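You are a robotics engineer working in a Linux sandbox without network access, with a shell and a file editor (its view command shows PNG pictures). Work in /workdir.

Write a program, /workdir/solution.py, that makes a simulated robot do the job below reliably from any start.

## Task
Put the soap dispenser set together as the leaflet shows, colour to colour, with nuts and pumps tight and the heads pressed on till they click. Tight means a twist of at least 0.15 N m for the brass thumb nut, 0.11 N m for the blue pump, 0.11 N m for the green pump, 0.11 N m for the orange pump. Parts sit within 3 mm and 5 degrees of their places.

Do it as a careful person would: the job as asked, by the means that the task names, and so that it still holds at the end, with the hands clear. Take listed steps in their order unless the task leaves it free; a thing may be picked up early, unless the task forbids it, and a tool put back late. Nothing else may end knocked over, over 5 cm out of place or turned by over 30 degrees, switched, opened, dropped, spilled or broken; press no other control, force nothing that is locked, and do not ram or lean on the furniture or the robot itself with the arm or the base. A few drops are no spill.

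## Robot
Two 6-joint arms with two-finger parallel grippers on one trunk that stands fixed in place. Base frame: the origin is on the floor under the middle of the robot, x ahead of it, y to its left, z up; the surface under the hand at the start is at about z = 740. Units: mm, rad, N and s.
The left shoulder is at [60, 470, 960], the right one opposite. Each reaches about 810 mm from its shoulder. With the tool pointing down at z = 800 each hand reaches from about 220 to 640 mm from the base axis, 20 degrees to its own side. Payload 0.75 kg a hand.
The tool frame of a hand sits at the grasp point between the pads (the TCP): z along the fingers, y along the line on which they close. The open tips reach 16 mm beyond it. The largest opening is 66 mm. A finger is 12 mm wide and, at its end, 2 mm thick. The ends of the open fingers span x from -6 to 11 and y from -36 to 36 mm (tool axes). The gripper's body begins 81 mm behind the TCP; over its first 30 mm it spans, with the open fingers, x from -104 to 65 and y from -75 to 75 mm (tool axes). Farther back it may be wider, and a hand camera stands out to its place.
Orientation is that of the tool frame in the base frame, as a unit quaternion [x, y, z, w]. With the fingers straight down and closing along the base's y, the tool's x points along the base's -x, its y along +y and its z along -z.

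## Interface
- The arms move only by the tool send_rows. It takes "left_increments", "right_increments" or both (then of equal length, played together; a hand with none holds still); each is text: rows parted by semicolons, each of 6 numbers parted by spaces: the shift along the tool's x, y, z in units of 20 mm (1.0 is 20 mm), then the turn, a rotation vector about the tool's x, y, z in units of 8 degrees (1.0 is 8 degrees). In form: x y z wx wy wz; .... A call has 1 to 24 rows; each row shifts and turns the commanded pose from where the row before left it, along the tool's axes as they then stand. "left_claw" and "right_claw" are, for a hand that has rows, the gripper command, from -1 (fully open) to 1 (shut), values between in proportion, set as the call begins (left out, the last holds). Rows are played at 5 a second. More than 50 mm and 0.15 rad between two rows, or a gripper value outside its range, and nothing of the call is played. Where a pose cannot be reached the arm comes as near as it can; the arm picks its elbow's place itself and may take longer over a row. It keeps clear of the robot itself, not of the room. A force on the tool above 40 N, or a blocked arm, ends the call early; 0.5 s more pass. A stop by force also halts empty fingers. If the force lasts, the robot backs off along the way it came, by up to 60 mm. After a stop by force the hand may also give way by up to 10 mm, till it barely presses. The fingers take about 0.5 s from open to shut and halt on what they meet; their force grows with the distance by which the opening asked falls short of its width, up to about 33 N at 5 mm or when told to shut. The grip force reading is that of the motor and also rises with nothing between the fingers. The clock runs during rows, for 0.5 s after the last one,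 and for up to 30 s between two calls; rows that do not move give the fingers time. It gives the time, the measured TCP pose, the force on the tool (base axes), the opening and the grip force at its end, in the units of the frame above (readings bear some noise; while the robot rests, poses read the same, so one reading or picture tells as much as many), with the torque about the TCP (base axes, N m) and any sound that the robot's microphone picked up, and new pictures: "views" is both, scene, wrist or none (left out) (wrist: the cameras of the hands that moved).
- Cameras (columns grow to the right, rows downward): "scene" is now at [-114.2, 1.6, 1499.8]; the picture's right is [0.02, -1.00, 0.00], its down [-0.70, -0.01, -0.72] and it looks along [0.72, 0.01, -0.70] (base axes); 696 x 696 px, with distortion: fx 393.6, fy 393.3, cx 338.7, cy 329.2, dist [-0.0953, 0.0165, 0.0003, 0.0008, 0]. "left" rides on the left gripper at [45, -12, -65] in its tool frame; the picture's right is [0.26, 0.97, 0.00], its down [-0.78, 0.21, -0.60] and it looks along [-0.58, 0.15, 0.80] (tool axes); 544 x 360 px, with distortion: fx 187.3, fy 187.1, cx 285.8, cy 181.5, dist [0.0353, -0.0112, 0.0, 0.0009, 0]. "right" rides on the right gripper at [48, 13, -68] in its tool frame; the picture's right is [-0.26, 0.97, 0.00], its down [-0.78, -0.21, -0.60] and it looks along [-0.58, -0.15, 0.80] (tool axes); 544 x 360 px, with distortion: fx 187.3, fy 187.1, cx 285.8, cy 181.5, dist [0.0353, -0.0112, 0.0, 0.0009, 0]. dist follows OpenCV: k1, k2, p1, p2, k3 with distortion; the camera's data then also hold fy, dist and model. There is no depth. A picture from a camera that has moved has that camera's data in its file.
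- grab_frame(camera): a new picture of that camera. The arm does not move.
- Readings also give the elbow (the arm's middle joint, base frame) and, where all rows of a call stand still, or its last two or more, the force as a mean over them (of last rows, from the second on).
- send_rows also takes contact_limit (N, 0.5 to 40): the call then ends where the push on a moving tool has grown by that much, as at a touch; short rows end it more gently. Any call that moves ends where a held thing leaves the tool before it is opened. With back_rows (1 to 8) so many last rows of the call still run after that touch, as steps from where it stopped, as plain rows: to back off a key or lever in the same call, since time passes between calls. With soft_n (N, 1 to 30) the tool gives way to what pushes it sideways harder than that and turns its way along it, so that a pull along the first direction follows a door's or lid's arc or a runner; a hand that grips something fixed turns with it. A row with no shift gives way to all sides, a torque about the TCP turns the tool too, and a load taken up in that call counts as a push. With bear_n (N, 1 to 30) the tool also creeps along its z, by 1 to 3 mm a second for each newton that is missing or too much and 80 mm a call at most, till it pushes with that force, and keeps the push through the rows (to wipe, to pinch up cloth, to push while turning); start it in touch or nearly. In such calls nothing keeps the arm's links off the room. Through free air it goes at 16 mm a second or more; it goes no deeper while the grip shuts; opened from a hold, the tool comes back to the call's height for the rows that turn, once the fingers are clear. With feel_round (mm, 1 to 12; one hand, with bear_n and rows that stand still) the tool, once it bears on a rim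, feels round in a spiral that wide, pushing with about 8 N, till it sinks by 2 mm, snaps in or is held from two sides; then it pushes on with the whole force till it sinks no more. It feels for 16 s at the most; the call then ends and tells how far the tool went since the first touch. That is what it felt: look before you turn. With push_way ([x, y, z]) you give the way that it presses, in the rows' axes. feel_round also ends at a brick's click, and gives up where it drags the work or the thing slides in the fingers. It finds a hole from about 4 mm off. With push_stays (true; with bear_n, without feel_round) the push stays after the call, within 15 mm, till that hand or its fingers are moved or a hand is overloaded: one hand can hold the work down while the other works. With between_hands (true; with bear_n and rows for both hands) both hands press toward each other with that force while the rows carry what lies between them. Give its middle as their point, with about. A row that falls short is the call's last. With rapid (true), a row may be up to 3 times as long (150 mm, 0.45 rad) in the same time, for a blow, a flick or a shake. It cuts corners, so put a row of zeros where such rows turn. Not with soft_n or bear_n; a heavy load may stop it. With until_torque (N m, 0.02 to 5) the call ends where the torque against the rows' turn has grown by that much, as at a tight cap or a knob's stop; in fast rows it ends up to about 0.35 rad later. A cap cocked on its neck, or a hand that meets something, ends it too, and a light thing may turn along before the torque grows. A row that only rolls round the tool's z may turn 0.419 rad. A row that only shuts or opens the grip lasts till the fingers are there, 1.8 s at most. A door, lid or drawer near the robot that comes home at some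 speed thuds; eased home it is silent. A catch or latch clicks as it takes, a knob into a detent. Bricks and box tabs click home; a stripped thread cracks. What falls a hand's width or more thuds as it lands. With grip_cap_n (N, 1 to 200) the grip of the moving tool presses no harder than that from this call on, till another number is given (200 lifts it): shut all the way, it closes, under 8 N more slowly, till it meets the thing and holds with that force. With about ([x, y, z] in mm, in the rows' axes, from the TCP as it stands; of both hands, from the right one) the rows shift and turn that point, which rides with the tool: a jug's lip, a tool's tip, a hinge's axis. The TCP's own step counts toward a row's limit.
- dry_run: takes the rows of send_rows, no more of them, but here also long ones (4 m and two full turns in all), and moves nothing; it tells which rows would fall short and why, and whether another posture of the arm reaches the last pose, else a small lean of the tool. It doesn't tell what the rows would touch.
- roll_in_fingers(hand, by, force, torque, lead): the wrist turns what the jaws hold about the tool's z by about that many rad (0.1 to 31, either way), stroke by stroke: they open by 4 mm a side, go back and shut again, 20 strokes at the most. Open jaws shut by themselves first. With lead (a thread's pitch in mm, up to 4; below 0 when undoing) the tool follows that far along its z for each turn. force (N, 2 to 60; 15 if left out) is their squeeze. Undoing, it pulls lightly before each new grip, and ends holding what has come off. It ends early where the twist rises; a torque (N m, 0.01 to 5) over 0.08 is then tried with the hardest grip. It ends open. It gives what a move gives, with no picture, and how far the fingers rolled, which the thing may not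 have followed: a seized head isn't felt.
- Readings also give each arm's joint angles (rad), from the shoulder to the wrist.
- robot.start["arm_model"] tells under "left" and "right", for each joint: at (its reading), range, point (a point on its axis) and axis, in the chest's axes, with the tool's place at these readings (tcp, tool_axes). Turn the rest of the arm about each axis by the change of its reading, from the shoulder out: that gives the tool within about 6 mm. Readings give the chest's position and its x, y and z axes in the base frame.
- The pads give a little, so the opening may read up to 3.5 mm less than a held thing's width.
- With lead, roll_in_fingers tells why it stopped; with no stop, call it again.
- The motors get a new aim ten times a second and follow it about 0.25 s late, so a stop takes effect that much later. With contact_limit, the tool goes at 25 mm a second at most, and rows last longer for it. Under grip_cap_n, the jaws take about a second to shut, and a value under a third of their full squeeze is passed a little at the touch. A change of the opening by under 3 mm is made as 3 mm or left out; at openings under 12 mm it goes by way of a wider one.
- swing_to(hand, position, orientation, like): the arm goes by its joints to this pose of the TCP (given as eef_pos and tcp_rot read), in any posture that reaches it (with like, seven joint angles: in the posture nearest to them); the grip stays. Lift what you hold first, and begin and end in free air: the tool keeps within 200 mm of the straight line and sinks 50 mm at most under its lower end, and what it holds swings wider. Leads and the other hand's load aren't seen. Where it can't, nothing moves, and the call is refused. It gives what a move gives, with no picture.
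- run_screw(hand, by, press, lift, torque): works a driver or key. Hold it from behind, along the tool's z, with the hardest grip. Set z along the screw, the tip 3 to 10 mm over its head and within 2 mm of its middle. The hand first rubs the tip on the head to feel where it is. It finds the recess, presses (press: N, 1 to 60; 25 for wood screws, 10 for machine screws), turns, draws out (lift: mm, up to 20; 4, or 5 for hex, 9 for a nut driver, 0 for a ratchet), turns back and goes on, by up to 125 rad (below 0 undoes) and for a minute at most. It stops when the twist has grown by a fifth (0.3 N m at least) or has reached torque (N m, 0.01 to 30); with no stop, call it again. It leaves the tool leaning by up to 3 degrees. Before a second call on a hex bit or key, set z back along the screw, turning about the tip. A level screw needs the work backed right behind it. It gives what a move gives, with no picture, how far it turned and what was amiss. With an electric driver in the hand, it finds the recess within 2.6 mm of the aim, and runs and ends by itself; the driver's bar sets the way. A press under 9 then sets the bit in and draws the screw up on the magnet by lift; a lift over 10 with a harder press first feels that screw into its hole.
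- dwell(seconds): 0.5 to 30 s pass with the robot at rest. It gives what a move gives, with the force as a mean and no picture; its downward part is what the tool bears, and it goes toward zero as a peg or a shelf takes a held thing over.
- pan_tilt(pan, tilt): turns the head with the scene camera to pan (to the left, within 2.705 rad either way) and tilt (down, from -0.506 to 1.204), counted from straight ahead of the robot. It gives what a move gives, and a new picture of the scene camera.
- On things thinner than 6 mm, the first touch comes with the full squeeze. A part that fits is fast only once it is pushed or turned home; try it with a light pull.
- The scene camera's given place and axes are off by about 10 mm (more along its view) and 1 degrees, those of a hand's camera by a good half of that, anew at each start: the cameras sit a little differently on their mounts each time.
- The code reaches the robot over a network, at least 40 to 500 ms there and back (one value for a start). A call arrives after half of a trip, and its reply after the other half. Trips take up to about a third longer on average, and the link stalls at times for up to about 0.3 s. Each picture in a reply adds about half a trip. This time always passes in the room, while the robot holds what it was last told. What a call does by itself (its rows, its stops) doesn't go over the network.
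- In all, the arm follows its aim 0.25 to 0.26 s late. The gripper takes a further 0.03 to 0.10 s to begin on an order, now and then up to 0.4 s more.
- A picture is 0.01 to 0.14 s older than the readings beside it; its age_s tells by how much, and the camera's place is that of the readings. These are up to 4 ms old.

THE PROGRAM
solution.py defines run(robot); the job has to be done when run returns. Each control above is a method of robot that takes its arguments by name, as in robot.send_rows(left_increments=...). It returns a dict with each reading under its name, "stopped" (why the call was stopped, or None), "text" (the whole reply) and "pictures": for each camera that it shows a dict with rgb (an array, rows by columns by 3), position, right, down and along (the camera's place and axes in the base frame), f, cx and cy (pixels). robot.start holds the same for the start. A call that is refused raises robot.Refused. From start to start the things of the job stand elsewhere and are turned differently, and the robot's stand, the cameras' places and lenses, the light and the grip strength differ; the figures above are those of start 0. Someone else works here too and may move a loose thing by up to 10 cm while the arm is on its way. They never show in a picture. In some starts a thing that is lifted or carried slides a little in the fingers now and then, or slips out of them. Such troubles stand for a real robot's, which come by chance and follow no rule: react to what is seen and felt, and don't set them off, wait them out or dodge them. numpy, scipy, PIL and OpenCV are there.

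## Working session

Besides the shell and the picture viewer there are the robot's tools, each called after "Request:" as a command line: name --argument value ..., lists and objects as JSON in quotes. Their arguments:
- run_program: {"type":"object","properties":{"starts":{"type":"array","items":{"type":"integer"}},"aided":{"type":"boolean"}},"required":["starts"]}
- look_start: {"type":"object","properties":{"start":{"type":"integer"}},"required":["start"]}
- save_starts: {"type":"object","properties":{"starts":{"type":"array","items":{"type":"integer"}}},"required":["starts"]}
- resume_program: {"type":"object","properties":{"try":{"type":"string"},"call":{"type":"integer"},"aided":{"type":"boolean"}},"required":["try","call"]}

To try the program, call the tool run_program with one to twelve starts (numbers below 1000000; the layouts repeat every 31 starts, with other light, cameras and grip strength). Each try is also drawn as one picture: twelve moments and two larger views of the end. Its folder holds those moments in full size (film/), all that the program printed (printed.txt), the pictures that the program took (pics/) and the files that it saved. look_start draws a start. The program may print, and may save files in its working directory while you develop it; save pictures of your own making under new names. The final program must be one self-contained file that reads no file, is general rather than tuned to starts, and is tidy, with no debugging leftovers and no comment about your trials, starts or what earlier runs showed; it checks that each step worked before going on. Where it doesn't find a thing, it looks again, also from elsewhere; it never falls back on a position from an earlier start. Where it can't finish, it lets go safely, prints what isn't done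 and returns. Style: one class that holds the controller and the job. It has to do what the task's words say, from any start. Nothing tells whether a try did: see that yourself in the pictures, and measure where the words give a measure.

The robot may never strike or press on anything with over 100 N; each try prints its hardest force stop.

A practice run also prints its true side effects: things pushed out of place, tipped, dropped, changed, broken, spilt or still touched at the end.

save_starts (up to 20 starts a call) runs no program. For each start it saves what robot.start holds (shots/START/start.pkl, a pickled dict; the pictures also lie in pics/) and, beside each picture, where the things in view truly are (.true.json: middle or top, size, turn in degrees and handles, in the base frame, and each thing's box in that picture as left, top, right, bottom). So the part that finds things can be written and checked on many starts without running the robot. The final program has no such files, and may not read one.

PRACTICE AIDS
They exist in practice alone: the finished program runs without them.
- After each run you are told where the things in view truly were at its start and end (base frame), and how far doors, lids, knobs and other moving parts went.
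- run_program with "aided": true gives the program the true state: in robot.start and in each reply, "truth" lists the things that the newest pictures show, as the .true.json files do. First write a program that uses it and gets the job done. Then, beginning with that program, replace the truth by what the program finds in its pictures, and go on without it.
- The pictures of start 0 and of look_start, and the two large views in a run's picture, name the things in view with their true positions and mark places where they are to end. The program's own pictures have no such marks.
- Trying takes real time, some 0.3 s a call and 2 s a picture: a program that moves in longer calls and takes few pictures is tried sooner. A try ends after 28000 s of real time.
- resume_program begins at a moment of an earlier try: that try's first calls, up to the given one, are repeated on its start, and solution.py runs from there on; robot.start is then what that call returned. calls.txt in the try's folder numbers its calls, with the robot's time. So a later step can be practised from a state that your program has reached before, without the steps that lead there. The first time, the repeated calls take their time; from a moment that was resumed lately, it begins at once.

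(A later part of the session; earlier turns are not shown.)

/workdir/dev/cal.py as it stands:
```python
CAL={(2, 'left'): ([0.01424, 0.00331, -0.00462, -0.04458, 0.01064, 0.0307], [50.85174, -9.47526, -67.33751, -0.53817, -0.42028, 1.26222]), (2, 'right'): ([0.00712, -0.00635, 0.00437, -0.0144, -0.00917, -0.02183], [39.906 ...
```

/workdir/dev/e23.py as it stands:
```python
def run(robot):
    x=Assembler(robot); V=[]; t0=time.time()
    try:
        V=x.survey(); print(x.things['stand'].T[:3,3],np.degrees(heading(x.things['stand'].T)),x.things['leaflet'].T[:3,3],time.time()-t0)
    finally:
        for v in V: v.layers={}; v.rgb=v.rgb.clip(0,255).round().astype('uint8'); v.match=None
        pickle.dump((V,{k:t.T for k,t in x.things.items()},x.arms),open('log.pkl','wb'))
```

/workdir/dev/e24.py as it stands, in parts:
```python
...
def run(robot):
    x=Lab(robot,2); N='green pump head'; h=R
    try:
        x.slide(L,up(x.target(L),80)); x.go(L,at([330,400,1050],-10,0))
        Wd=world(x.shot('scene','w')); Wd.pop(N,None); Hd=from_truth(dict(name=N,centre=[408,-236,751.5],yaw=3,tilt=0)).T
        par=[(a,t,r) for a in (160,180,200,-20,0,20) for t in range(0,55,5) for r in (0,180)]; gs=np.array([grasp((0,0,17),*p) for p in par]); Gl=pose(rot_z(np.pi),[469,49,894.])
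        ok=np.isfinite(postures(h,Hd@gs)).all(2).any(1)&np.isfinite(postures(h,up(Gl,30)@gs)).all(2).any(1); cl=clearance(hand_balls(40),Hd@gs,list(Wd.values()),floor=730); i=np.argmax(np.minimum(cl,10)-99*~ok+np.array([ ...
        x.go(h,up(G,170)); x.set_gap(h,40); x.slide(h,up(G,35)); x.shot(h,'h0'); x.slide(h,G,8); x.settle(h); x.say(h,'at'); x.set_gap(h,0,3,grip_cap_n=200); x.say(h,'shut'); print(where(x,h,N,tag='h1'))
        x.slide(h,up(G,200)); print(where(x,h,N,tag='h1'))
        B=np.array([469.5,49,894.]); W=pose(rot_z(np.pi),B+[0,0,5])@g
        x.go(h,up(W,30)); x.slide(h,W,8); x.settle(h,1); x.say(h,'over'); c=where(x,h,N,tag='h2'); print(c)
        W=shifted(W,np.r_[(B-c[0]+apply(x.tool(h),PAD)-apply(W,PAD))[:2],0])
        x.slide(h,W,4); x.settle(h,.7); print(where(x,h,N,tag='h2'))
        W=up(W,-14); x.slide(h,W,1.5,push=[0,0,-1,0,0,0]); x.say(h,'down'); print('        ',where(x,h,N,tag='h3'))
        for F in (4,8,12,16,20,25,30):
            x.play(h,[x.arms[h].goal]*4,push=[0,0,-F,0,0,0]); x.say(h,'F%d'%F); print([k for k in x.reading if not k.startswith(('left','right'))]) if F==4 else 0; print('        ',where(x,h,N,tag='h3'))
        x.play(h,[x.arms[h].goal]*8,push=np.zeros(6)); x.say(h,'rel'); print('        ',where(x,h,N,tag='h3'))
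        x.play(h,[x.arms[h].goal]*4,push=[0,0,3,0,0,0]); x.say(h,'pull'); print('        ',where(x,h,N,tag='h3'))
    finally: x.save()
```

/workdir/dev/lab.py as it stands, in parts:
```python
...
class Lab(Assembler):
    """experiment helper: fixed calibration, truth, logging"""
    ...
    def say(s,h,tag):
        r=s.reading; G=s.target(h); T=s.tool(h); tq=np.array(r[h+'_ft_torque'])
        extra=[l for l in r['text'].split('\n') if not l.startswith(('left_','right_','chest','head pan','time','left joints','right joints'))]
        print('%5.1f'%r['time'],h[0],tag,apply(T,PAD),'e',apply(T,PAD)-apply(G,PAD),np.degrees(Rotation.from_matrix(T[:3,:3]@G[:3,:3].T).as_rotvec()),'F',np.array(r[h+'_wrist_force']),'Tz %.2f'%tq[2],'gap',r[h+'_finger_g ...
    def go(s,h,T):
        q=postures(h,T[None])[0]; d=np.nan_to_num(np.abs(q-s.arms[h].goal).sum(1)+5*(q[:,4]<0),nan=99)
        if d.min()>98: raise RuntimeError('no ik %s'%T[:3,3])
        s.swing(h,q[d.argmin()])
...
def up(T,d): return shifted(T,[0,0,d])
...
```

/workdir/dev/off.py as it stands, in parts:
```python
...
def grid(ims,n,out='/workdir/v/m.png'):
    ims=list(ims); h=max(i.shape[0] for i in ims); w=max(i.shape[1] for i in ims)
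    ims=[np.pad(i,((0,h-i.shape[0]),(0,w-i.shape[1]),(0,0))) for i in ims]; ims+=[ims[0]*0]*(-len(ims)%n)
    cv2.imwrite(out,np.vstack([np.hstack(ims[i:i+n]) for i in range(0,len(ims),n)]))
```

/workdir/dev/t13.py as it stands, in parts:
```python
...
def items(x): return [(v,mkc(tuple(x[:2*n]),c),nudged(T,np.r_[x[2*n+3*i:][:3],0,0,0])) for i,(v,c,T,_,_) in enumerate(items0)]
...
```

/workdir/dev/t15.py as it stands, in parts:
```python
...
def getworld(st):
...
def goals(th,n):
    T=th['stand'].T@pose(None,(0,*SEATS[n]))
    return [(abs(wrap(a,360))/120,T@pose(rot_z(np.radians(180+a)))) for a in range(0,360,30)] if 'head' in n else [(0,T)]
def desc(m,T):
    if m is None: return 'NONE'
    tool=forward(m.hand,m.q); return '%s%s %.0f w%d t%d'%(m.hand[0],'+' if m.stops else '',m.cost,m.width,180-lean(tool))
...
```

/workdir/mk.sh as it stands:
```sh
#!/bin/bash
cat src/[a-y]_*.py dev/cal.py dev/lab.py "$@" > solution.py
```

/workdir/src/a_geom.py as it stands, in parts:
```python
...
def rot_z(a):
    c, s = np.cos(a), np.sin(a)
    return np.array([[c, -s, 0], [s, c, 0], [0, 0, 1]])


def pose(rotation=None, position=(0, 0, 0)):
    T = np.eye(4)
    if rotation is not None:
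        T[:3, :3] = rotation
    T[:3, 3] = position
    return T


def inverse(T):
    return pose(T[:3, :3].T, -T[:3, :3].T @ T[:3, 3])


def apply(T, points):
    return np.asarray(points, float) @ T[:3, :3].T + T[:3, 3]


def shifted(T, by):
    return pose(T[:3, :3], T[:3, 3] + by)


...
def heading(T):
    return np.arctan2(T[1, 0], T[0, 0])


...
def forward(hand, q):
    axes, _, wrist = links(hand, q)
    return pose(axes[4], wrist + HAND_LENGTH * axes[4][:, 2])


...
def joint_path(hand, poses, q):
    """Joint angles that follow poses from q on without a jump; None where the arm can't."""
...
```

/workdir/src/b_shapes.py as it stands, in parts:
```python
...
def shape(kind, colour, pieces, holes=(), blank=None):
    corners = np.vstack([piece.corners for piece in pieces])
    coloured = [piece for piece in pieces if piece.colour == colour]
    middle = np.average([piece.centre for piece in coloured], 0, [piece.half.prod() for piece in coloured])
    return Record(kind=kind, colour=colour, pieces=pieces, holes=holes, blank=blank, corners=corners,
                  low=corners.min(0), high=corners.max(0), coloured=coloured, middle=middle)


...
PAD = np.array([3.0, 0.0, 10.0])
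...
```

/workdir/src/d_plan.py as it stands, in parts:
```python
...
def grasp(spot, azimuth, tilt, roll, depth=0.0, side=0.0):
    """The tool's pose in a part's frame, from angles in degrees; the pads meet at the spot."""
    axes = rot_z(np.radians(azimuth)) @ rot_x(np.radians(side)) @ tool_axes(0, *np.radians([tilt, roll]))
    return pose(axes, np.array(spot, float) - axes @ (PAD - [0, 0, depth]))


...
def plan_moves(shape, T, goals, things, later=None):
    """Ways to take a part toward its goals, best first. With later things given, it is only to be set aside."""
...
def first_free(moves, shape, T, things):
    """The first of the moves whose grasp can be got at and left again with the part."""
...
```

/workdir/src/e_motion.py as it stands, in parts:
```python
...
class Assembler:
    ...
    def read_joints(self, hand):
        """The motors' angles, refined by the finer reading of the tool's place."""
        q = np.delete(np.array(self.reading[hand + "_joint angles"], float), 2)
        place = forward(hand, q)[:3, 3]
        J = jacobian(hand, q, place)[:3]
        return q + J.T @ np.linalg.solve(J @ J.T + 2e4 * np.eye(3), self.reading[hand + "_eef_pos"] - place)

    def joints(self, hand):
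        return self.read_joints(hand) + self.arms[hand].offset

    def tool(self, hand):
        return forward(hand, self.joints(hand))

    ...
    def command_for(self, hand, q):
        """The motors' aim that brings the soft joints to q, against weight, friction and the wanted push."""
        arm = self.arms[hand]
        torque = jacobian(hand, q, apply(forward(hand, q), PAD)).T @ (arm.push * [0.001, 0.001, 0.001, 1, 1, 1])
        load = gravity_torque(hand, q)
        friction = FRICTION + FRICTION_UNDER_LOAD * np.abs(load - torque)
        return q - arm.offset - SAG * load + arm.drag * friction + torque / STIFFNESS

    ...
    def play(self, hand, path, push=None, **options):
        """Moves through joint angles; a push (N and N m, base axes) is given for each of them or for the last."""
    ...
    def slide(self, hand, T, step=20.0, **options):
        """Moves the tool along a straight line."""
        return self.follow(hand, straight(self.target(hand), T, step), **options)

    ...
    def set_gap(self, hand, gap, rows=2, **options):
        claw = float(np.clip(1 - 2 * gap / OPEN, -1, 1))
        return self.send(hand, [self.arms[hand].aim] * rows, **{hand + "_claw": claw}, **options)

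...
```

```bash
cd /workdir && cat > dev/t16.py <<'E'
exec(open('/workdir/dev/t15.py').read().split("if __name__")[0])
th=getworld(2)
for n in ['blue bottle','green bottle','orange bottle','neck bar','left nut','green pump']: th[n].T=goals(th,n)[0][1]
n='green head'; t=th[n]; others=[o for k,o in th.items() if k!=n]
print(t.T, np.degrees(heading(t.T)))
M=plan_moves(t.shape,t.T,goals(th,n),others)
for m in M[:8]:
    g=inverse(t.T)@forward(m.hand,m.q); print(desc(m,t.T),g[:3,3],g[:3,2],g[:3,1],m.q)
m=first_free(M,t.shape,t.T,others); print(desc(m,t.T),m.grasp,m.entry)
E
OMP_NUM_THREADS=1 python3 dev/t16.py; OMP_NUM_THREADS=1 python3 dev/t15.py 0 1 2 3 4 7 8 11 12 14 16 21 23 26
```

```text
[[   0.06    1.     -0.    407.04]
 [  -1.      0.06   -0.   -224.03]
 [  -0.      0.      1.    739.29]
 [   0.      0.      0.      1.  ]] -86.6554171913979
r 7 w26 t39 [-3.88 -1.41 26.59] [ 0.6   0.22 -0.77] [-0.34  0.94  0.  ] [ 0.9   0.79  1.55 -0.64  1.25  2.41]
r 7 w26 t39 [-8.2  -2.98 22.73] [ 0.6   0.22 -0.77] [ 0.34 -0.94 -0.  ] [ 0.9   0.81  1.54 -0.64  1.25 -0.73]
r 7 w26 t49 [-5.39 -1.96 25.73] [ 0.72  0.26 -0.64] [-0.34  0.94 -0.  ] [ 0.94  0.88  1.47 -0.73  1.4   2.47]
r+ 12 w26 t39 [-8.2  -2.98 22.73] [ 0.6   0.22 -0.77] [ 0.34 -0.94 -0.  ] [ 0.9   0.81  1.54 -0.64  1.25 -0.73]
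r+ 13 w26 t49 [-5.39 -1.96 25.73] [ 0.72  0.26 -0.64] [-0.34  0.94 -0.  ] [ 0.94  0.88  1.47 -0.73  1.4   2.47]
r+ 13 w26 t39 [-3.88 -1.41 26.59] [ 0.6   0.22 -0.77] [-0.34  0.94  0.  ] [ 0.9   0.79  1.55 -0.64  1.25  2.41]
r 7 w26 t39 [[-0.72 -0.34  0.6  -3.88]
 [-0.26  0.94  0.22 -1.41]
 [-0.64  0.   -0.77 26.59]
 [ 0.    0.    0.    1.  ]] namespace(stops=[array([[  -0.3 ,    0.92,    0.26,  393.91],
       [   0.7 ,    0.4 ,   -0.59, -193.76],
       [  -0.64,    0.  ,   -0.77,  800.38],
       [   0.  ,    0.  ,    0.  ,    1.  ]]), array([[  -0.3 ,    0.92,    0.26,  370.95],
       [   0.7 ,    0.4 ,   -0.59, -140.72],
       [  -0.64,    0.  ,   -0.77,  869.37],
       [   0.  ,    0.  ,    0.  ,    1.  ]])], q=array([ 1.04,  0.72,  1.27, -0.54,  1.6 ,  2.32]))
bottle (402, 2, 4, 4) 468 {np.int64(22): 402}
bar (90, 2, 4, 4) 96 {np.int64(42): 90}
nut (38, 36, 4, 4) 38 {np.int64(24): 38}
pump (74, 36, 4, 4) 86 {np.int64(12): 12, np.int64(4): 22, np.int64(30): 40}
head (542, 1, 4, 4) 574 {np.float64(16.0): 130, np.float64(26.0): 380, np.float64(6.5): 32}
1 obo:l 1 w22 t20 | gbo:l 1 w22 t21 | bbo:l 1 w22 t0 | nba:l 2 w42 t6 | lnu:l 2 w24 t0 | rnu:l 3 w24 t40 | bpu:l 7 w30 t13 | gpu:NONE | opu:r+ 12 w12 t18>4 | bhe:NONE | ghe:NONE | ohe:r 3 w26 t40 t5
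0 obo:l 2 w22 t60 | gbo:l 1 w22 t40 | bbo:l 1 w22 t20 | nba:l 7 w42 t36 | lnu:l 3 w24 t40 | rnu:l+ 10 w24 t50>3 | bpu:r+ 10 w30 t11>4 | gpu:r 8 w30 t23 | opu:NONE | bhe:r+ 8 w26 t20>3 | ghe:r 7 w26 t49 | ohe:l 5 w26 t50 t5
2 obo:l 1 w22 t30 | gbo:l 1 w22 t19 | bbo:l 1 w22 t0 | nba:l 3 w42 t18 | lnu:l 3 w24 t0 | rnu:l 5 w24 t49 | bpu:NONE | gpu:r 2 w30 t34 | opu:r+ 11 w12 t20>4 | bhe:r 5 w26 t50 | ghe:r 7 w26 t39 | ohe:l 2 w26 t39 t5
3 obo:l 1 w22 t59 | gbo:l 1 w22 t30 | bbo:l 1 w22 t10 | nba:l 3 w42 t30 | lnu:l 3 w24 t29 | rnu:NONE | bpu:r+ 16 w4 t41>4 | gpu:l 3 w30 t16 | opu:r+ 36 w12 t34>7 | bhe:r 5 w26 t40 | ghe:r+ 13 w26 t10>4 | ohe:NONE t4
4 obo:l 1 w22 t19 | gbo:l 1 w22 t30 | bbo:l 1 w22 t0 | nba:l 2 w42 t8 | lnu:l 3 w24 t0 | rnu:l 3 w24 t40 | bpu:NONE | gpu:NONE | opu:r 5 w30 t35 | bhe:l 3 w26 t40 | ghe:l 3 w26 t20 | ohe:NONE t3
7 obo:l 1 w22 t29 | gbo:l 1 w22 t40 | bbo:l 1 w22 t0 | nba:l 3 w42 t15 | lnu:l 4 w24 t0 | rnu:l 5 w24 t49 | bpu:r+ 12 w12 t9>4 | gpu:NONE | opu:NONE | bhe:r 5 w26 t50 | ghe:r 3 w26 t39 | ohe:r 3 w26 t40 t4
8 obo:l 2 w22 t69 | gbo:l 1 w22 t59 | bbo:l 1 w22 t29 | nba:r 4 w42 t36 | lnu:l 3 w24 t20 | rnu:NONE | bpu:r+ 11 w30 t25>3 | gpu:NONE | opu:r+ 9 w30 t20>3 | bhe:r 5 w26 t50 | ghe:NONE | ohe:r 5 w26 t10 t4
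11 obo:l 3 w22 t70 | gbo:r 3 w22 t50 | bbo:l 1 w22 t30 | nba:r 3 w42 t33 | lnu:l 3 w24 t40 | rnu:l+ 9 w24 t50>3 | bpu:r+ 11 w12 t12>3 | gpu:r+ 13 w12 t21>3 | opu:r+ 16 w4 t41>3 | bhe:r 3 w26 t39 | ghe:r+ 13 w26 t9>2 | ohe:r 9 w26 t0 t7
12 obo:l 1 w22 t29 | gbo:l 1 w22 t9 | bbo:l 1 w22 t1 | nba:l 2 w42 t5 | lnu:l 2 w24 t0 | rnu:r 3 w24 t19 | bpu:r+ 11 w30 t20>4 | gpu:NONE | opu:l+ 17 w4 t35>3 | bhe:r+ 9 w26 t9>3 | ghe:NONE | ohe:r 3 w26 t30 t5
14 obo:l 1 w22 t39 | gbo:l 1 w22 t20 | bbo:l 1 w22 t0 | nba:l 3 w42 t18 | lnu:l 3 w24 t0 | rnu:r 5 w24 t40 | bpu:r 4 w30 t17 | gpu:r 3 w30 t15 | opu:NONE | bhe:NONE | ghe:l 2 w26 t29 | ohe:r 2 w26 t19 t3
16 obo:l 5 w22 t70 | gbo:r 1 w22 t60 | bbo:l 1 w22 t29 | nba:r 2 w42 t6 | lnu:l 3 w24 t19 | rnu:NONE | bpu:r+ 10 w30 t38>3 | gpu:r 6 w30 t11 | opu:r 5 w30 t42 | bhe:r 3 w26 t40 | ghe:r 2 w26 t9 | ohe:r 2 w26 t30 t5
21 obo:l 1 w22 t20 | gbo:l 1 w22 t10 | bbo:l 1 w22 t0 | nba:l 2 w42 t9 | lnu:l 2 w24 t0 | rnu:l 4 w24 t39 | bpu:r+ 15 w4 t28>3 | gpu:NONE | opu:NONE | bhe:r+ 8 w26 t9>2 | ghe:NONE | ohe:NONE t4
26 obo:l 1 w22 t60 | gbo:l 1 w22 t30 | bbo:l 1 w22 t30 | nba:l 3 w42 t30 | lnu:l 3 w24 t0 | rnu:l 5 w24 t49 | bpu:r+ 11 w30 t21>4 | gpu:r 3 w30 t41 | opu:r 3 w30 t40 | bhe:r+ 13 w26 t0>4 | ghe:r 4 w26 t39 | ohe:r 4 w26 t19 t4
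23 obo:l 1 w22 t59 | gbo:l 1 w22 t30 | bbo:r 2 w22 t40 | nba:l 3 w42 t33 | lnu:l 2 w24 t0 | rnu:r 4 w24 t39 | bpu:r 3 w30 t28 | gpu:NONE | opu:r+ 11 w12 t21>3 | bhe:r 4 w26 t39 | ghe:r+ 33 w16 t49>26 | ohe:r 3 w26 t10 t8
```

```bash
cd /workdir && python3 - <<'E'
s=open('dev/e24.py').read()
a=s.index("        par=["); b=s.index("        x.go(h,up(G,170))")
s=s[:a]+"        g=grasp((0,0,17),20,40,180); G=Hd@g\n"+s[b:]
s=s.replace("x.go(h,up(G,170)); x.set_gap(h,40); x.slide(h,up(G,35))","Bk=G@pose(None,(0,0,-45)); x.go(h,up(Bk,170)); x.set_gap(h,38); x.slide(h,Bk)")
s=s.replace("x.slide(h,up(G,200));","x.slide(h,Bk); x.slide(h,up(Bk,170));")
s=s.replace("W=pose(rot_z(np.pi),B+[0,0,5])@g","W=pose(rot_z(np.radians(0)),B+[0,0,5])@g")
open('dev/e24.py','w').write(s)
E
./mk.sh dev/e24.py
```

```text
(no output)
```

Request:
resume_program --try "023_start2" --call 344 --aided true

```text
start 2: the program ran to its end; ended at 674 s after 42 calls; force stops 0; side effects: ds green head is still touched; picture: runs/036_start2/film.png
truly, at the start (base frame, mm): neck bar middle [313.0, 50.0, 759.0], turned -90.0 degrees; blue dispenser bottle middle [396.0, 351.0, 800.0], turned 3.0 degrees; green dispenser bottle middle [271.0, 261.0, 800.0], turned -144.0 degrees; orange dispenser bottle middle [270.0, 388.0, 800.0], turned 152.0 degrees; brass thumb nut middle [453.0, 451.0, 748.0], turned -121.0 degrees; brass thumb nut middle [612.0, 96.0, 748.0], turned 17.0 degrees; blue pump middle [545.0, -73.0, 754.0], turned -104.0 degrees; blue pump head middle [264.0, -304.0, 751.0], turned -155.0 degrees; green pump middle [229.0, -151.0, 746.0], turned 72.0 degrees; green pump head middle [408.0, -236.0, 751.0], turned 3.0 degrees; orange pump middle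 [378.0, -113.0, 755.0], turned -130.0 degrees; orange pump head middle [386.0, 111.0, 751.0], turned -102.0 degrees; pump holder middle [488.0, -270.0, 794.0], turned -90.0 degrees; peg board middle [348.0, -260.0, 752.0], turned -90.0 degrees; dispenser stand middle [468.0, 50.0, 803.0], turned -90.0 degrees; bar rest middle [313.0, 50.0, 748.0], turned -90.0 degrees
truly, at the end (base frame, mm): neck bar middle [471.0, 52.0, 850.0], turned -90.0 degrees; blue dispenser bottle middle [470.0, 136.0, 810.0], turned -89.0 degrees; green dispenser bottle middle [470.0, 51.0, 810.0], turned -89.0 degrees; orange dispenser bottle middle [471.0, -33.0, 810.0], turned 90.0 degrees; brass thumb nut middle [470.0, 195.0, 862.0], turned 170.0 degrees; brass thumb nut middle [612.0, 96.0, 748.0], turned 17.0 degrees; blue pump middle [545.0, -73.0, 754.0], turned -104.0 degrees; blue pump head middle [264.0, -304.0, 751.0], turned -155.0 degrees; green pump middle [470.0, 51.0, 826.0], turned -25.0 degrees; green pump head middle [486.0, 60.0, 915.0], turned 92.0 degrees; orange pump middle [378.0, -113.0, 755.0], turned -130.0 degrees; orange pump head middle [386.0, 111.0, 751.0], turned -102.0 degrees; dispenser stand middle [470.0, 52.0, 803.0], turned -90.0 degrees; bar rest middle [315.0, 50.0, 748.0], turned -90.0 degrees; leaflet middle [757.0, 50.0, 873.0], turned -90.0 degrees; pump holder middle [488.0, -270.0, 794.0], turned -90.0 degrees
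5,  50. , 898.5]), 90.0, 0, [([469.0, 49.0, 826.0], -25.0, 0), ([469.0, 50.0, 803.0], -90.0, 0)])
651.4 r down [467.9  48.5 907.2] e [ 0.2 -0.4  5.2] [-0.1 -0.5  0.1] F [-3.9 -7.   8.3] Tz -0.16 gap 24.5 33.7 
         (array([469.5,  49.8, 889.5]), 91.0, 0, [([469.0, 50.0, 826.0], -25.0, 0), ([469.0, 50.0, 803.0], -90.0, 0)])
653.6 r F4 [468.6  49.2 905.5] e [1.  0.3 3.5] [ 0.5 -0.5  0.1] F [-3.2 -4.8  7. ] Tz 0.12 gap 24.5 32.9 
['stopped', 'text', 'time', 'chest position', 'chest axes', 'head pan, tilt', 'truth', 'pictures']
         (array([470.5,  50.2, 887.5]), 90.0, 1, [([470.0, 50.0, 826.0], -26.0, 0), ([469.0, 50.0, 803.0], -90.0, 0)])
655.8 r F8 [468.4  49.1 904.6] e [0.8 0.2 2.6] [ 0.3 -0.5  0.2] F [-2.6 -4.  10.5] Tz -0.07 gap 24.5 33.2 
         (array([469.5,  49.8, 887.5]), 91.0, 0, [([470.0, 50.0, 826.0], -26.0, 0), ([469.0, 50.0, 803.0], -90.0, 0)])
658.0 r F12 [468.4  48.8 903.7] e [ 0.7 -0.1  1.7] [ 0.1 -0.5  0. ] F [-2.3 -4.9 14.7] Tz 0.05 gap 24.5 33.2 
         (array([469.5,  49.8, 886.5]), 91.0, 0, [([469.0, 50.0, 826.0], -26.0, 0), ([469.0, 50.0, 803.0], -90.0, 0)])
660.2 r F16 [468.   48.8 903. ] e [ 0.4 -0.1  1. ] [-0.  -0.5  0.2] F [-0.7  0.1 19.2] Tz 0.08 gap 24.5 33.5 
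         (array([469.5,  49.8, 885.5]), 91.0, 0, [([469.0, 50.0, 826.0], -26.0, 0), ([469.0, 50.0, 803.0], -90.0, 0)])
662.4 r F20 [467.3  48.1 898.8] e [-0.3 -0.8 -3.2] [-0.3 -0.3 -0. ] F [ 3.7  7.9 23.2] Tz -0.10 gap 24.4 33.1  heard: snap
         (array([468.5,  48.8, 881.5]), 91.0, 0, [([469.0, 49.0, 826.0], -26.0, 0), ([469.0, 50.0, 803.0], -90.0, 0)])
664.6 r F25 [467.4  48.  898.7] e [-0.2 -0.9 -3.3] [-0.3 -0.3  0. ] F [-0.4 -0.9 30.4] Tz -0.02 gap 24.4 33.4 
         (array([468.5,  48.8, 881.5]), 91.0, 0, [([469.0, 49.0, 825.0], -26.0, 0), ([469.0, 50.0, 803.0], -90.0, 0)])
666.8 r F30 [467.4  48.  898.5] e [-0.2 -0.9 -3.5] [-0.4 -0.4  0.1] F [ 2.9  5.8 38.9] Tz -0.16 gap 24.4 33.2 
         (array([468.5,  48.8, 881.5]), 91.0, 0, [([469.0, 49.0, 826.0], -26.0, 0), ([469.0, 50.0, 803.0], -90.0, 0)])
670.3 r rel [470.   51.2 905.6] e [2.4 2.4 3.6] [ 0.7 -1.4  0.4] F [ 11.5  19.3 -23.8] Tz -0.22 gap 24.4 33.0 
         (array([471.5,  52.2, 888.5]), 91.0, 2, [([470.0, 51.0, 831.0], -25.0, 2), ([470.0, 51.0, 803.0], -90.0, 0)])
672.4 r pull [472.1  52.5 910. ] e [4.5 3.6 8. ] [ 0.6 -2.4  0.7] F [ 13.   23.7 -20.7] Tz -0.20 gap 24.4 33.2 
         (array([474.5,  53.2, 894.5]), 91.0, 2, [([472.0, 52.0, 831.0], -25.0, 3), ([471.0, 52.0, 803.0], -90.0, 0)])
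```

```bash
cd /workdir && tail -24 runs/036_start2/calls.txt | tr '\n' ';'; echo
```

```text
363 645.9 s send_rows;364 646.9 s send_rows;365 648.0 s send_rows;366 648.4 s grab_frame;367 651.4 s send_rows;368 651.7 s grab_frame;369 653.6 s send_rows;370 653.9 s grab_frame;371 655.8 s send_rows;372 656.1 s grab_frame;373 658.0 s send_rows;374 658.4 s grab_frame;375 660.2 s send_rows;376 660.5 s grab_frame;377 662.4 s send_rows;378 662.7 s grab_frame;379 664.6 s send_rows;380 664.9 s grab_frame;381 666.8 s send_rows;382 667.6 s grab_frame;383 670.3 s send_rows;384 670.6 s grab_frame;385 672.4 s send_rows;386 672.7 s grab_frame;
```

```bash
cd /workdir && cat > dev/e25.py <<'E'
def run(robot):
    x=Lab(robot,2); h=R; a=x.arms[h]
    # state: F16 applied about goal
    T=x.tool(h); print(apply(T,PAD), robot.start.keys())
    G=shifted(T,[-.3,.1,-1]); a.goal=joint_path(h,[G],x.joints(h))[0]; a.drag=np.clip((joint_path(h,[up(G,-2)],a.goal)[0]-a.goal)/.0012,-1,1); a.push=np.array([0,0,-16.,0,0,0]); a.aim=x.command_for(h,a.goal)
    def show(tag):
        x.say(h,tag); print('      cmd-meas',forward(h,a.aim)[:3,3]-forward(h,x.read_joints(h))[:3,3], x.reading['text'][-120:].replace('\n','|') if tag=='F20' else '')
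    for F in (20,20,12,4,0,10,20,25,15,5,0,20,30,30,33,25,20):
        try: x.play(h,[a.goal]*3,push=[0,0,-F,0,0,0])
        except Setback as e: print(e, x.reading['text'])
        show('F%d'%F)
E
./mk.sh dev/e25.py
```

```text
(no output)
```

Request:
resume_program --try "036_start2" --call 375 --aided true

```text
start 2: the program ran to its end; ended at 686 s after 17 calls; force stops 1, the hardest at 40 N; side effects: ds green head is still touched; picture: runs/037_start2/film.png
truly, at the start (base frame, mm): neck bar middle [313.0, 50.0, 759.0], turned -90.0 degrees; blue dispenser bottle middle [396.0, 351.0, 800.0], turned 3.0 degrees; green dispenser bottle middle [271.0, 261.0, 800.0], turned -144.0 degrees; orange dispenser bottle middle [270.0, 388.0, 800.0], turned 152.0 degrees; brass thumb nut middle [453.0, 451.0, 748.0], turned -121.0 degrees; brass thumb nut middle [612.0, 96.0, 748.0], turned 17.0 degrees; blue pump middle [545.0, -73.0, 754.0], turned -104.0 degrees; blue pump head middle [264.0, -304.0, 751.0], turned -155.0 degrees; green pump middle [229.0, -151.0, 746.0], turned 72.0 degrees; green pump head middle [408.0, -236.0, 751.0], turned 3.0 degrees; orange pump middle [378.0, -113.0, 755.0], turned -130.0 degrees; orange pump head middle [386.0, 111.0, 751.0], turned -102.0 degrees; pump holder middle [488.0, -270.0, 794.0], turned -90.0 degrees; peg board middle [348.0, -260.0, 752.0], turned -90.0 degrees; dispenser stand middle [468.0, 50.0, 803.0], turned -90.0 degrees; bar rest middle [313.0, 50.0, 748.0], turned -90.0 degrees
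truly, at the end (base frame, mm): neck bar middle [468.0, 49.0, 850.0], turned -90.0 degrees; blue dispenser bottle middle [469.0, 134.0, 810.0], turned -90.0 degrees; green dispenser bottle middle [469.0, 49.0, 810.0], turned -90.0 degrees; orange dispenser bottle middle [469.0, -35.0, 810.0], turned 90.0 degrees; brass thumb nut middle [469.0, 193.0, 862.0], turned 169.0 degrees; brass thumb nut middle [612.0, 96.0, 748.0], turned 17.0 degrees; blue pump middle [545.0, -73.0, 754.0], turned -104.0 degrees; blue pump head middle [264.0, -304.0, 751.0], turned -155.0 degrees; green pump middle [468.0, 49.0, 826.0], turned -26.0 degrees; green pump head middle [480.0, 49.0, 893.0], turned 91.0 degrees; orange pump middle [378.0, -113.0, 755.0], turned -130.0 degrees; orange pump head middle [386.0, 111.0, 751.0], turned -102.0 degrees; dispenser stand middle [469.0, 50.0, 803.0], turned -90.0 degrees; bar rest middle [315.0, 50.0, 748.0], turned -90.0 degrees; leaflet middle [757.0, 50.0, 873.0], turned -90.0 degrees; pump holder middle [488.0, -270.0, 794.0], turned -90.0 degrees
ight hand): the force on the tool passed its limit at 40 N (the readings are from after the stop); the commanded pose is now the measured one time: 679.6
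left_eef_pos: [330.9, 394.9, 1059.8]
left_tcp_rot: [0.094, 0.995, -0.022, 0.005]
left_wrist_force: [2.5, -0.5, 1.2]
left_ft_torque: [0.1, 0.2, 0.01]
left_finger_gap: 41.8
left_finger_force: 0.1
left_joint angles: [0.241, -0.269, 0.0, 1.859, 0.042, 1.536, 0.049]
left_elbow: [37.9, 474.9, 1264.8]
right_eef_pos: [461.4, 42.2, 900.6]
right_tcp_rot: [0.929, 0.148, 0.333, -0.058]
right_wrist_force: [-2.3, -3.8, 0.8]
right_ft_torque: [0.21, -0.05, 0.15]
right_finger_gap: 24.4
right_finger_force: 32.5
right_joint angles: [1.033, 0.803, 0.0, 1.009, -0.576, 0.855, -2.149]
right_elbow: [192.2, -249.0, 1126.1]
right joints allow a turn about the tool's z of: [5.061, -0.873]
chest position: [-0.0, 0.1, 959.9]
chest axes: [[1.0, 0.0, 0.0001], [0.0, 1.0, 0.0], [-0.0001, 0.0, 1.0]]
head pan, tilt: [0.162, 0.916]
stops so far: 1, the hardest at 40 N
stopped in row 3 (right hand): the force on the tool passed its limit at 40 N (the readings are from after the stop); the commanded pose is now the measured one
679.6 r F30 [467.7  48.7 899.1] e [0. 0. 0.] [0. 0. 0.] F [-2.3 -3.8  0.8] Tz 0.15 gap 24.4 32.5 stopped in row 3 (right hand): the force on the tool passed its limit at 40 N (the readings are from after the stop); the commanded pose is now the measured one stops so far: 1, the hardest at 40 N stopped in row 3 (right hand): the force on the tool passed its limit at 40 N (the readings are from after the stop); the commanded pose is now the measured one
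      cmd-meas [0. 0. 0.] 
681.1 r F30 [467.3  47.7 898.7] e [-0.4 -1.  -0.3] [-0.1  0.2 -0.4] F [ -5.5 -10.3  23.6] Tz 0.18 gap 24.4 33.1  stops so far: 1, the hardest at 40 N
      cmd-meas [-11.6 -14.7 -55.7] 
682.5 r F33 [467.2  47.7 898.6] e [-0.5 -1.  -0.4] [-0.1  0.2 -0.4] F [ 4.1  7.7 28.3] Tz 0.12 gap 24.4 32.7  stops so far: 1, the hardest at 40 N
      cmd-meas [-13.1 -16.9 -62.9] 
684.0 r F25 [467.   47.8 898.7] e [-0.7 -0.9 -0.3] [-0.1  0.2 -0.4] F [ 2.8  5.3 20.8] Tz -0.13 gap 24.4 33.5  stops so far: 1, the hardest at 40 N
      cmd-meas [ -8.6 -11.1 -43.3] 
685.5 r F20 [466.8  47.7 898.9] e [-0.9 -0.9 -0.2] [-0.   0.3 -0.5] F [ 4.8  8.9 15.5] Tz -0.13 gap 24.4 33.0  stops so far: 1, the hardest at 40 N
      cmd-meas [ -5.9  -7.7 -31. ]  0.0, 0.0002], [0.0, 1.0, 0.0], [-0.0002, 0.0, 1.0]]|head pan, tilt: [0.162, 0.916]|stops so far: 1, the hardest at 40 N
```

```bash
cd /workdir && head -32 runs/037_start2/printed.txt | cut -c1-220; grep -n "snap\|heard" runs/037_start2/printed.txt | cut -c1-200
```

```text
[468.1  48.8 902.7] dict_keys(['stopped', 'text', 'time', 'left_eef_pos', 'left_tcp_rot', 'left_wrist_force', 'left_ft_torque', 'left_finger_gap', 'left_finger_force', 'left_joint angles', 'left_elbow', 'right_eef_pos', 
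661.6 r F20 [467.7  48.3 898.8] e [-0.1 -0.6 -2.9] [-0.3  0.1 -0. ] F [ 4.   8.9 24.5] Tz -0.18 gap 24.4 33.6  heard: snap
      cmd-meas [ -7.6 -10.1 -38. ] 959.9]|chest axes: [[1.0, 0.0, 0.0004], [0.0, 1.0, 0.0], [-0.0004, 0.0, 1.0]]|head pan, tilt: [0.162, 0.916]|heard: snap
663.1 r F20 [467.2  47.9 898.8] e [-0.6 -0.9 -2.9] [-0.4  0.1 -0.2] F [-4.1 -7.3 21.3] Tz 0.19 gap 24.4 32.9 
      cmd-meas [ -7.   -9.8 -38. ] [-0.2, 0.1, 959.9]|chest axes: [[1.0, 0.0, 0.0003], [0.0, 1.0, 0.0], [-0.0003, 0.0, 1.0]]|head pan, tilt: [0.162, 0.916]
664.6 r F12 [467.2  47.8 898.9] e [-0.6 -1.1 -2.8] [-0.4  0.4 -0.2] F [ 1.8  3.2 12.6] Tz -0.12 gap 24.4 32.5 
      cmd-meas [ -2.6  -3.2 -12.7] 
666.1 r F4 [467.9  48.7 899.1] e [ 0.1 -0.2 -2.6] [-0.3  0.2  0.1] F [3.7 8.6 9.2] Tz -0.22 gap 24.4 32.7 
      cmd-meas [-0.4 -0.3  2. ] 
667.5 r F0 [467.8  48.6 899.1] e [-0.  -0.3 -2.6] [-0.3  0.4  0.1] F [-3.1 -3.6  2.2] Tz 0.02 gap 24.4 33.1 
      cmd-meas [0.9 1.2 8.8] 
669.0 r F10 [467.9  48.4 898.9] e [ 0.1 -0.5 -2.7] [-0.3  0.3  0. ] F [1.  0.7 9.4] Tz 0.13 gap 24.4 32.8 
      cmd-meas [-2.4 -2.5 -8.4] 
670.4 r F20 [467.9  47.8 898.9] e [ 0.1 -1.1 -2.8] [-0.4  0.4 -0.1] F [ 0.3  1.8 23.4] Tz 0.00 gap 24.4 32.8 
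      cmd-meas [ -7.8  -9.6 -38.2] [-0.2, 0.1, 959.9]|chest axes: [[1.0, 0.0, 0.0003], [0.0, 1.0, 0.0], [-0.0003, 0.0, 1.0]]|head pan, tilt: [0.162, 0.916]
671.9 r F25 [467.9  47.8 898.7] e [ 0.1 -1.1 -3. ] [-0.4  0.3 -0.2] F [-3.7 -6.2 30.4] Tz 0.03 gap 24.4 33.2 
      cmd-meas [-10.9 -14.2 -54.5] 
673.4 r F15 [467.7  48.1 898.9] e [-0.1 -0.8 -2.8] [-0.5  0.2 -0. ] F [-5.1 -8.2 15.3] Tz 0.17 gap 24.4 33.6 
      cmd-meas [ -4.7  -5.7 -21.4] 
674.8 r F5 [467.9  48.1 899.1] e [ 0.1 -0.8 -2.6] [-0.4  0.4 -0.2] F [-0.7 -0.3  7.5] Tz -0.02 gap 24.4 32.9 
      cmd-meas [-0.8 -0.2  0.2] 
676.3 r F0 [468.   48.5 899.1] e [ 0.2 -0.3 -2.5] [-0.3  0.3  0.1] F [ 6.  11.1  6. ] Tz -0.18 gap 24.4 33.1 
      cmd-meas [0.7 1.3 8.8] 
677.8 r F20 [468.   48.2 898.8] e [ 0.2 -0.7 -2.9] [-0.3  0.1 -0.1] F [ 6.3 11.6 26.5] Tz -0.15 gap 24.5 33.2 
      cmd-meas [ -7.9 -10.  -38. ] [-0.3, 0.1, 959.9]|chest axes: [[1.0, 0.0, 0.0004], [0.0, 1.0, 0.0], [-0.0004, 0.0, 1.0]]|head pan, tilt: [0.162, 0.916]
the right arm stopped: stopped in row 3 (right hand): the force on the tool passed its limit at 40 N (the readings are from after the stop); the commanded pose is now the measured one time: 679.6
left_eef_pos: [330.9, 394.9, 1059.8]
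left_tcp_rot: [0.094, 0.995, -0.022, 0.005]
left_wrist_force: [2.5, -0.5, 1.2]
left_ft_torque: [0.1, 0.2, 0.01]
left_finger_gap: 41.8
left_finger_force: 0.1
2:661.6 r F20 [467.7  48.3 898.8] e [-0.1 -0.6 -2.9] [-0.3  0.1 -0. ] F [ 4.   8.9 24.5] Tz -0.18 gap 24.4 33.6  heard: snap
3:      cmd-meas [ -7.6 -10.1 -38. ] 959.9]|chest axes: [[1.0, 0.0, 0.0004], [0.0, 1.0, 0.0], [-0.0004, 0.0, 1.0]]|head pan, tilt: [0.162, 0.916]|heard: snap
```

```bash
cd /workdir && cat > dev/top.py <<'E'
def topview(th,scale=0.55,tag='',marks=()):
    W,H=int(1400*scale),int(680*scale); im=np.full((H,W,3),235,'uint8')
    P=lambda p:np.c_[(700-p[:,1])*scale,(840-p[:,0])*scale]
    col={'blue':(220,90,20),'green':(30,160,30),'orange':(0,110,255),'brass':(0,170,200),'wood':(110,160,200),'metal':(150,150,150),'dark':(60,60,60),'white':(255,255,255),None:(90,90,90)}
    ps=[(apply(t.T,p.corners),p.colour) for t in th.values() for p in t.shape.pieces]
    for c,k in sorted(ps,key=lambda e:e[0][:,2].max()):
        h=cv2.convexHull((P(c)*16).astype(np.int32))
        if c[:,2].min()>835 and np.ptp(c[:,:2],axis=0).max()>150: cv2.polylines(im,[h],True,(0,0,0),1,cv2.LINE_AA,4)
        else: cv2.fillConvexPoly(im,h,col[k],cv2.LINE_AA,4); cv2.polylines(im,[h],True,(90,90,90),1,cv2.LINE_AA,4) if k=='white' else 0
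    for n in marks: cv2.circle(im,tuple(P(apply(th[n].T,th[n].shape.middle)[None])[0].astype(int).tolist()),int(30*scale),(255,0,255),1,cv2.LINE_AA)
    cv2.putText(im,tag,(5,18),0,.6,(0,0,255),2); cv2.rectangle(im,(0,0),(W-1,H-1),(0,0,0)); return im
E
cat > dev/t17.py <<'E'
exec(open('/workdir/dev/t15.py').read().split("if __name__")[0]); exec(open('/workdir/dev/top.py').read())
bad={1:'gp bh gh',0:'op',2:'bp',3:'rn oh op',4:'bp gp oh',7:'gp op',8:'rn gp gh',12:'gp gh',14:'op bh',16:'rn',21:'gp op gh oh',23:'gp gh'}
nm=lambda s:{'r':'right','g':'green','b':'blue','o':'orange'}[s[0]]+' '+{'p':'pump','h':'head','n':'nut'}[s[1]]
if __name__=='__main__':
    grid([topview(getworld(k),.47,str(k),[nm(s) for s in v.split()]) for k,v in bad.items()],3)
E
OMP_NUM_THREADS=1 python3 dev/t17.py
```

```text
(no output)
```

View /workdir/v/m.png

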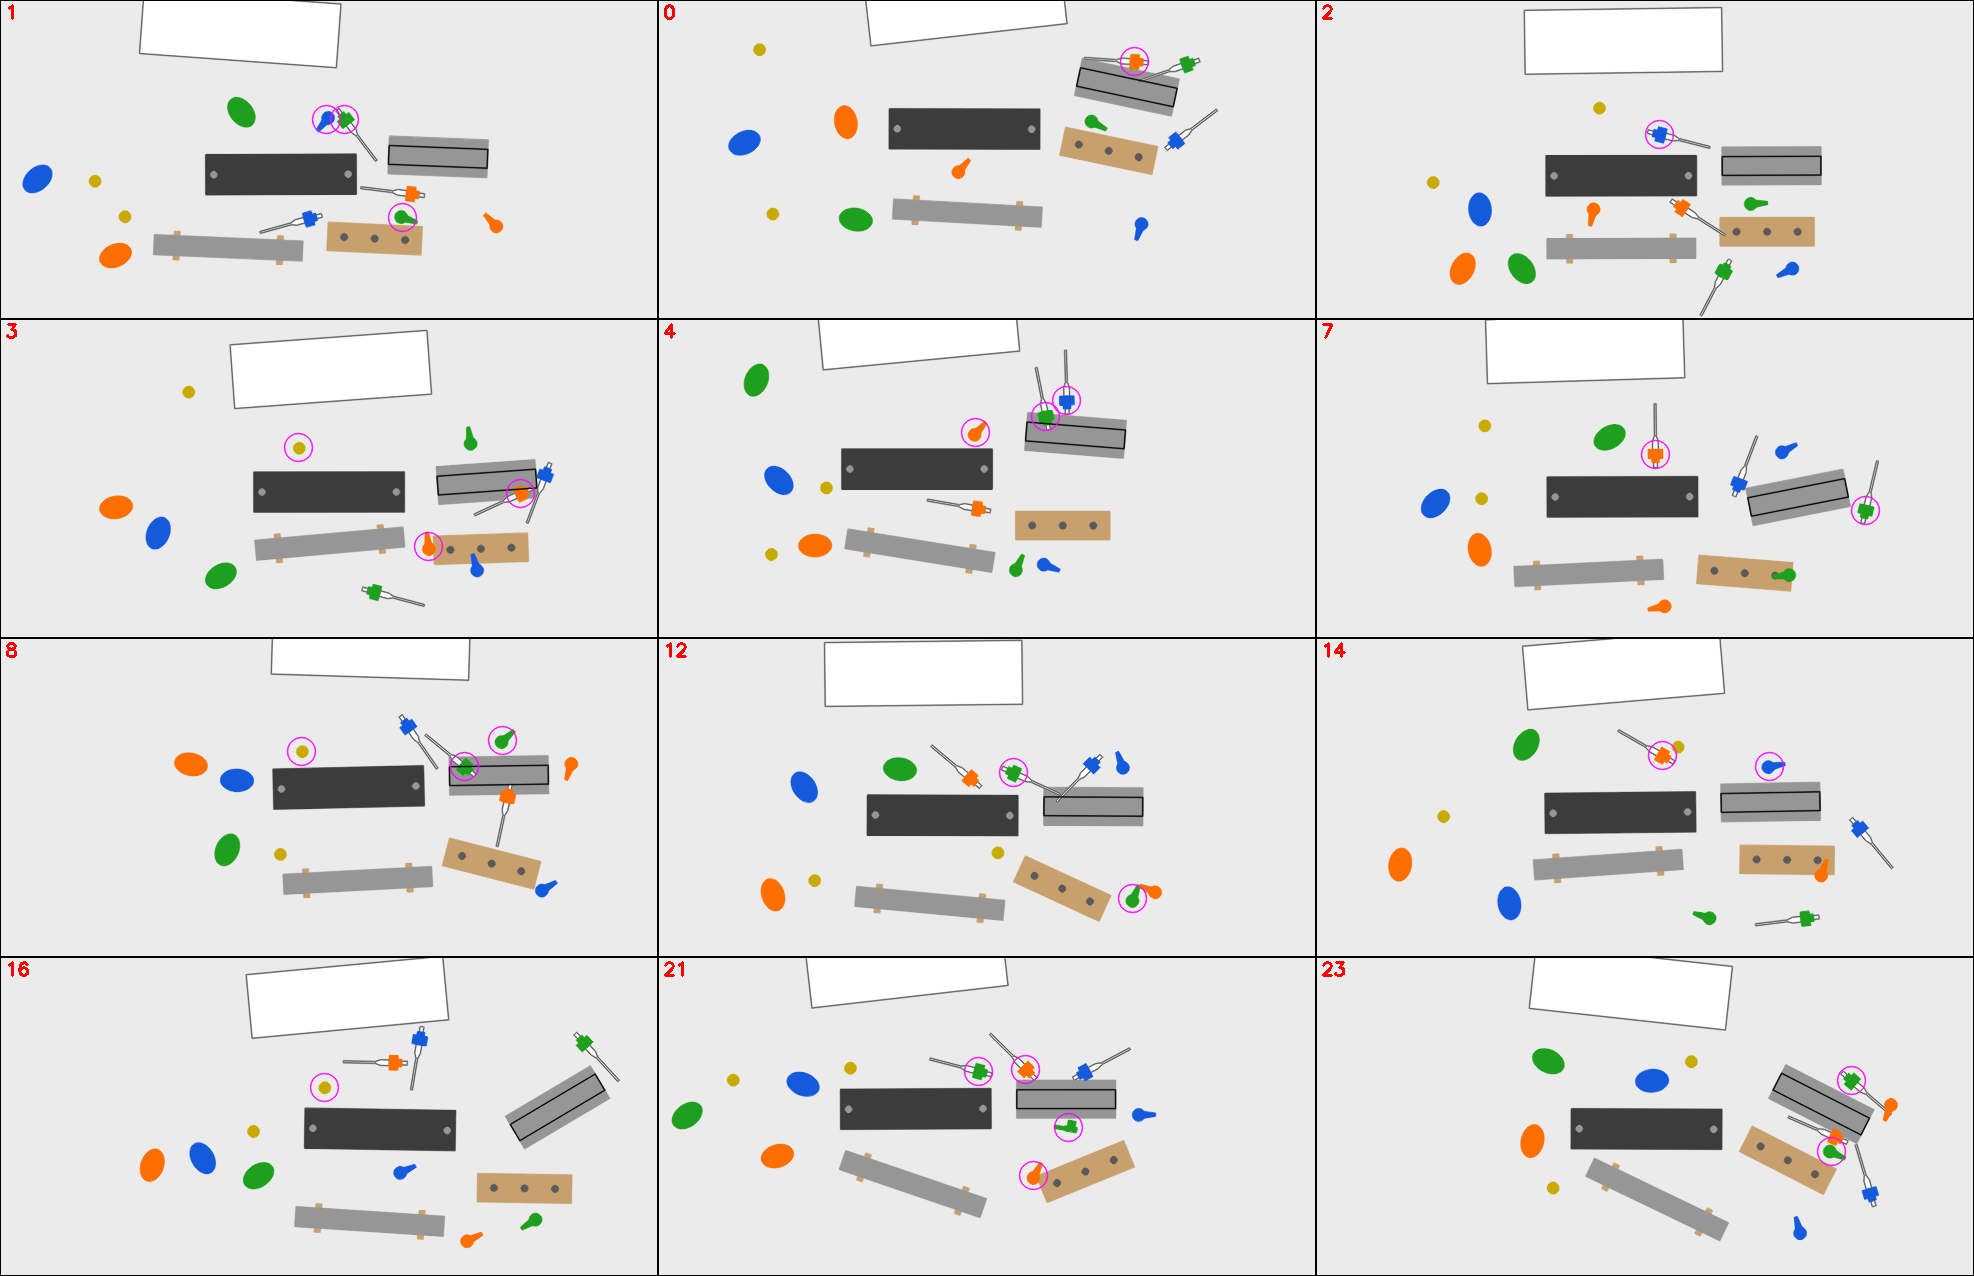

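```bash
cd /workdir && ./mk.sh dev/e23.py
```

```text
(no output)
```

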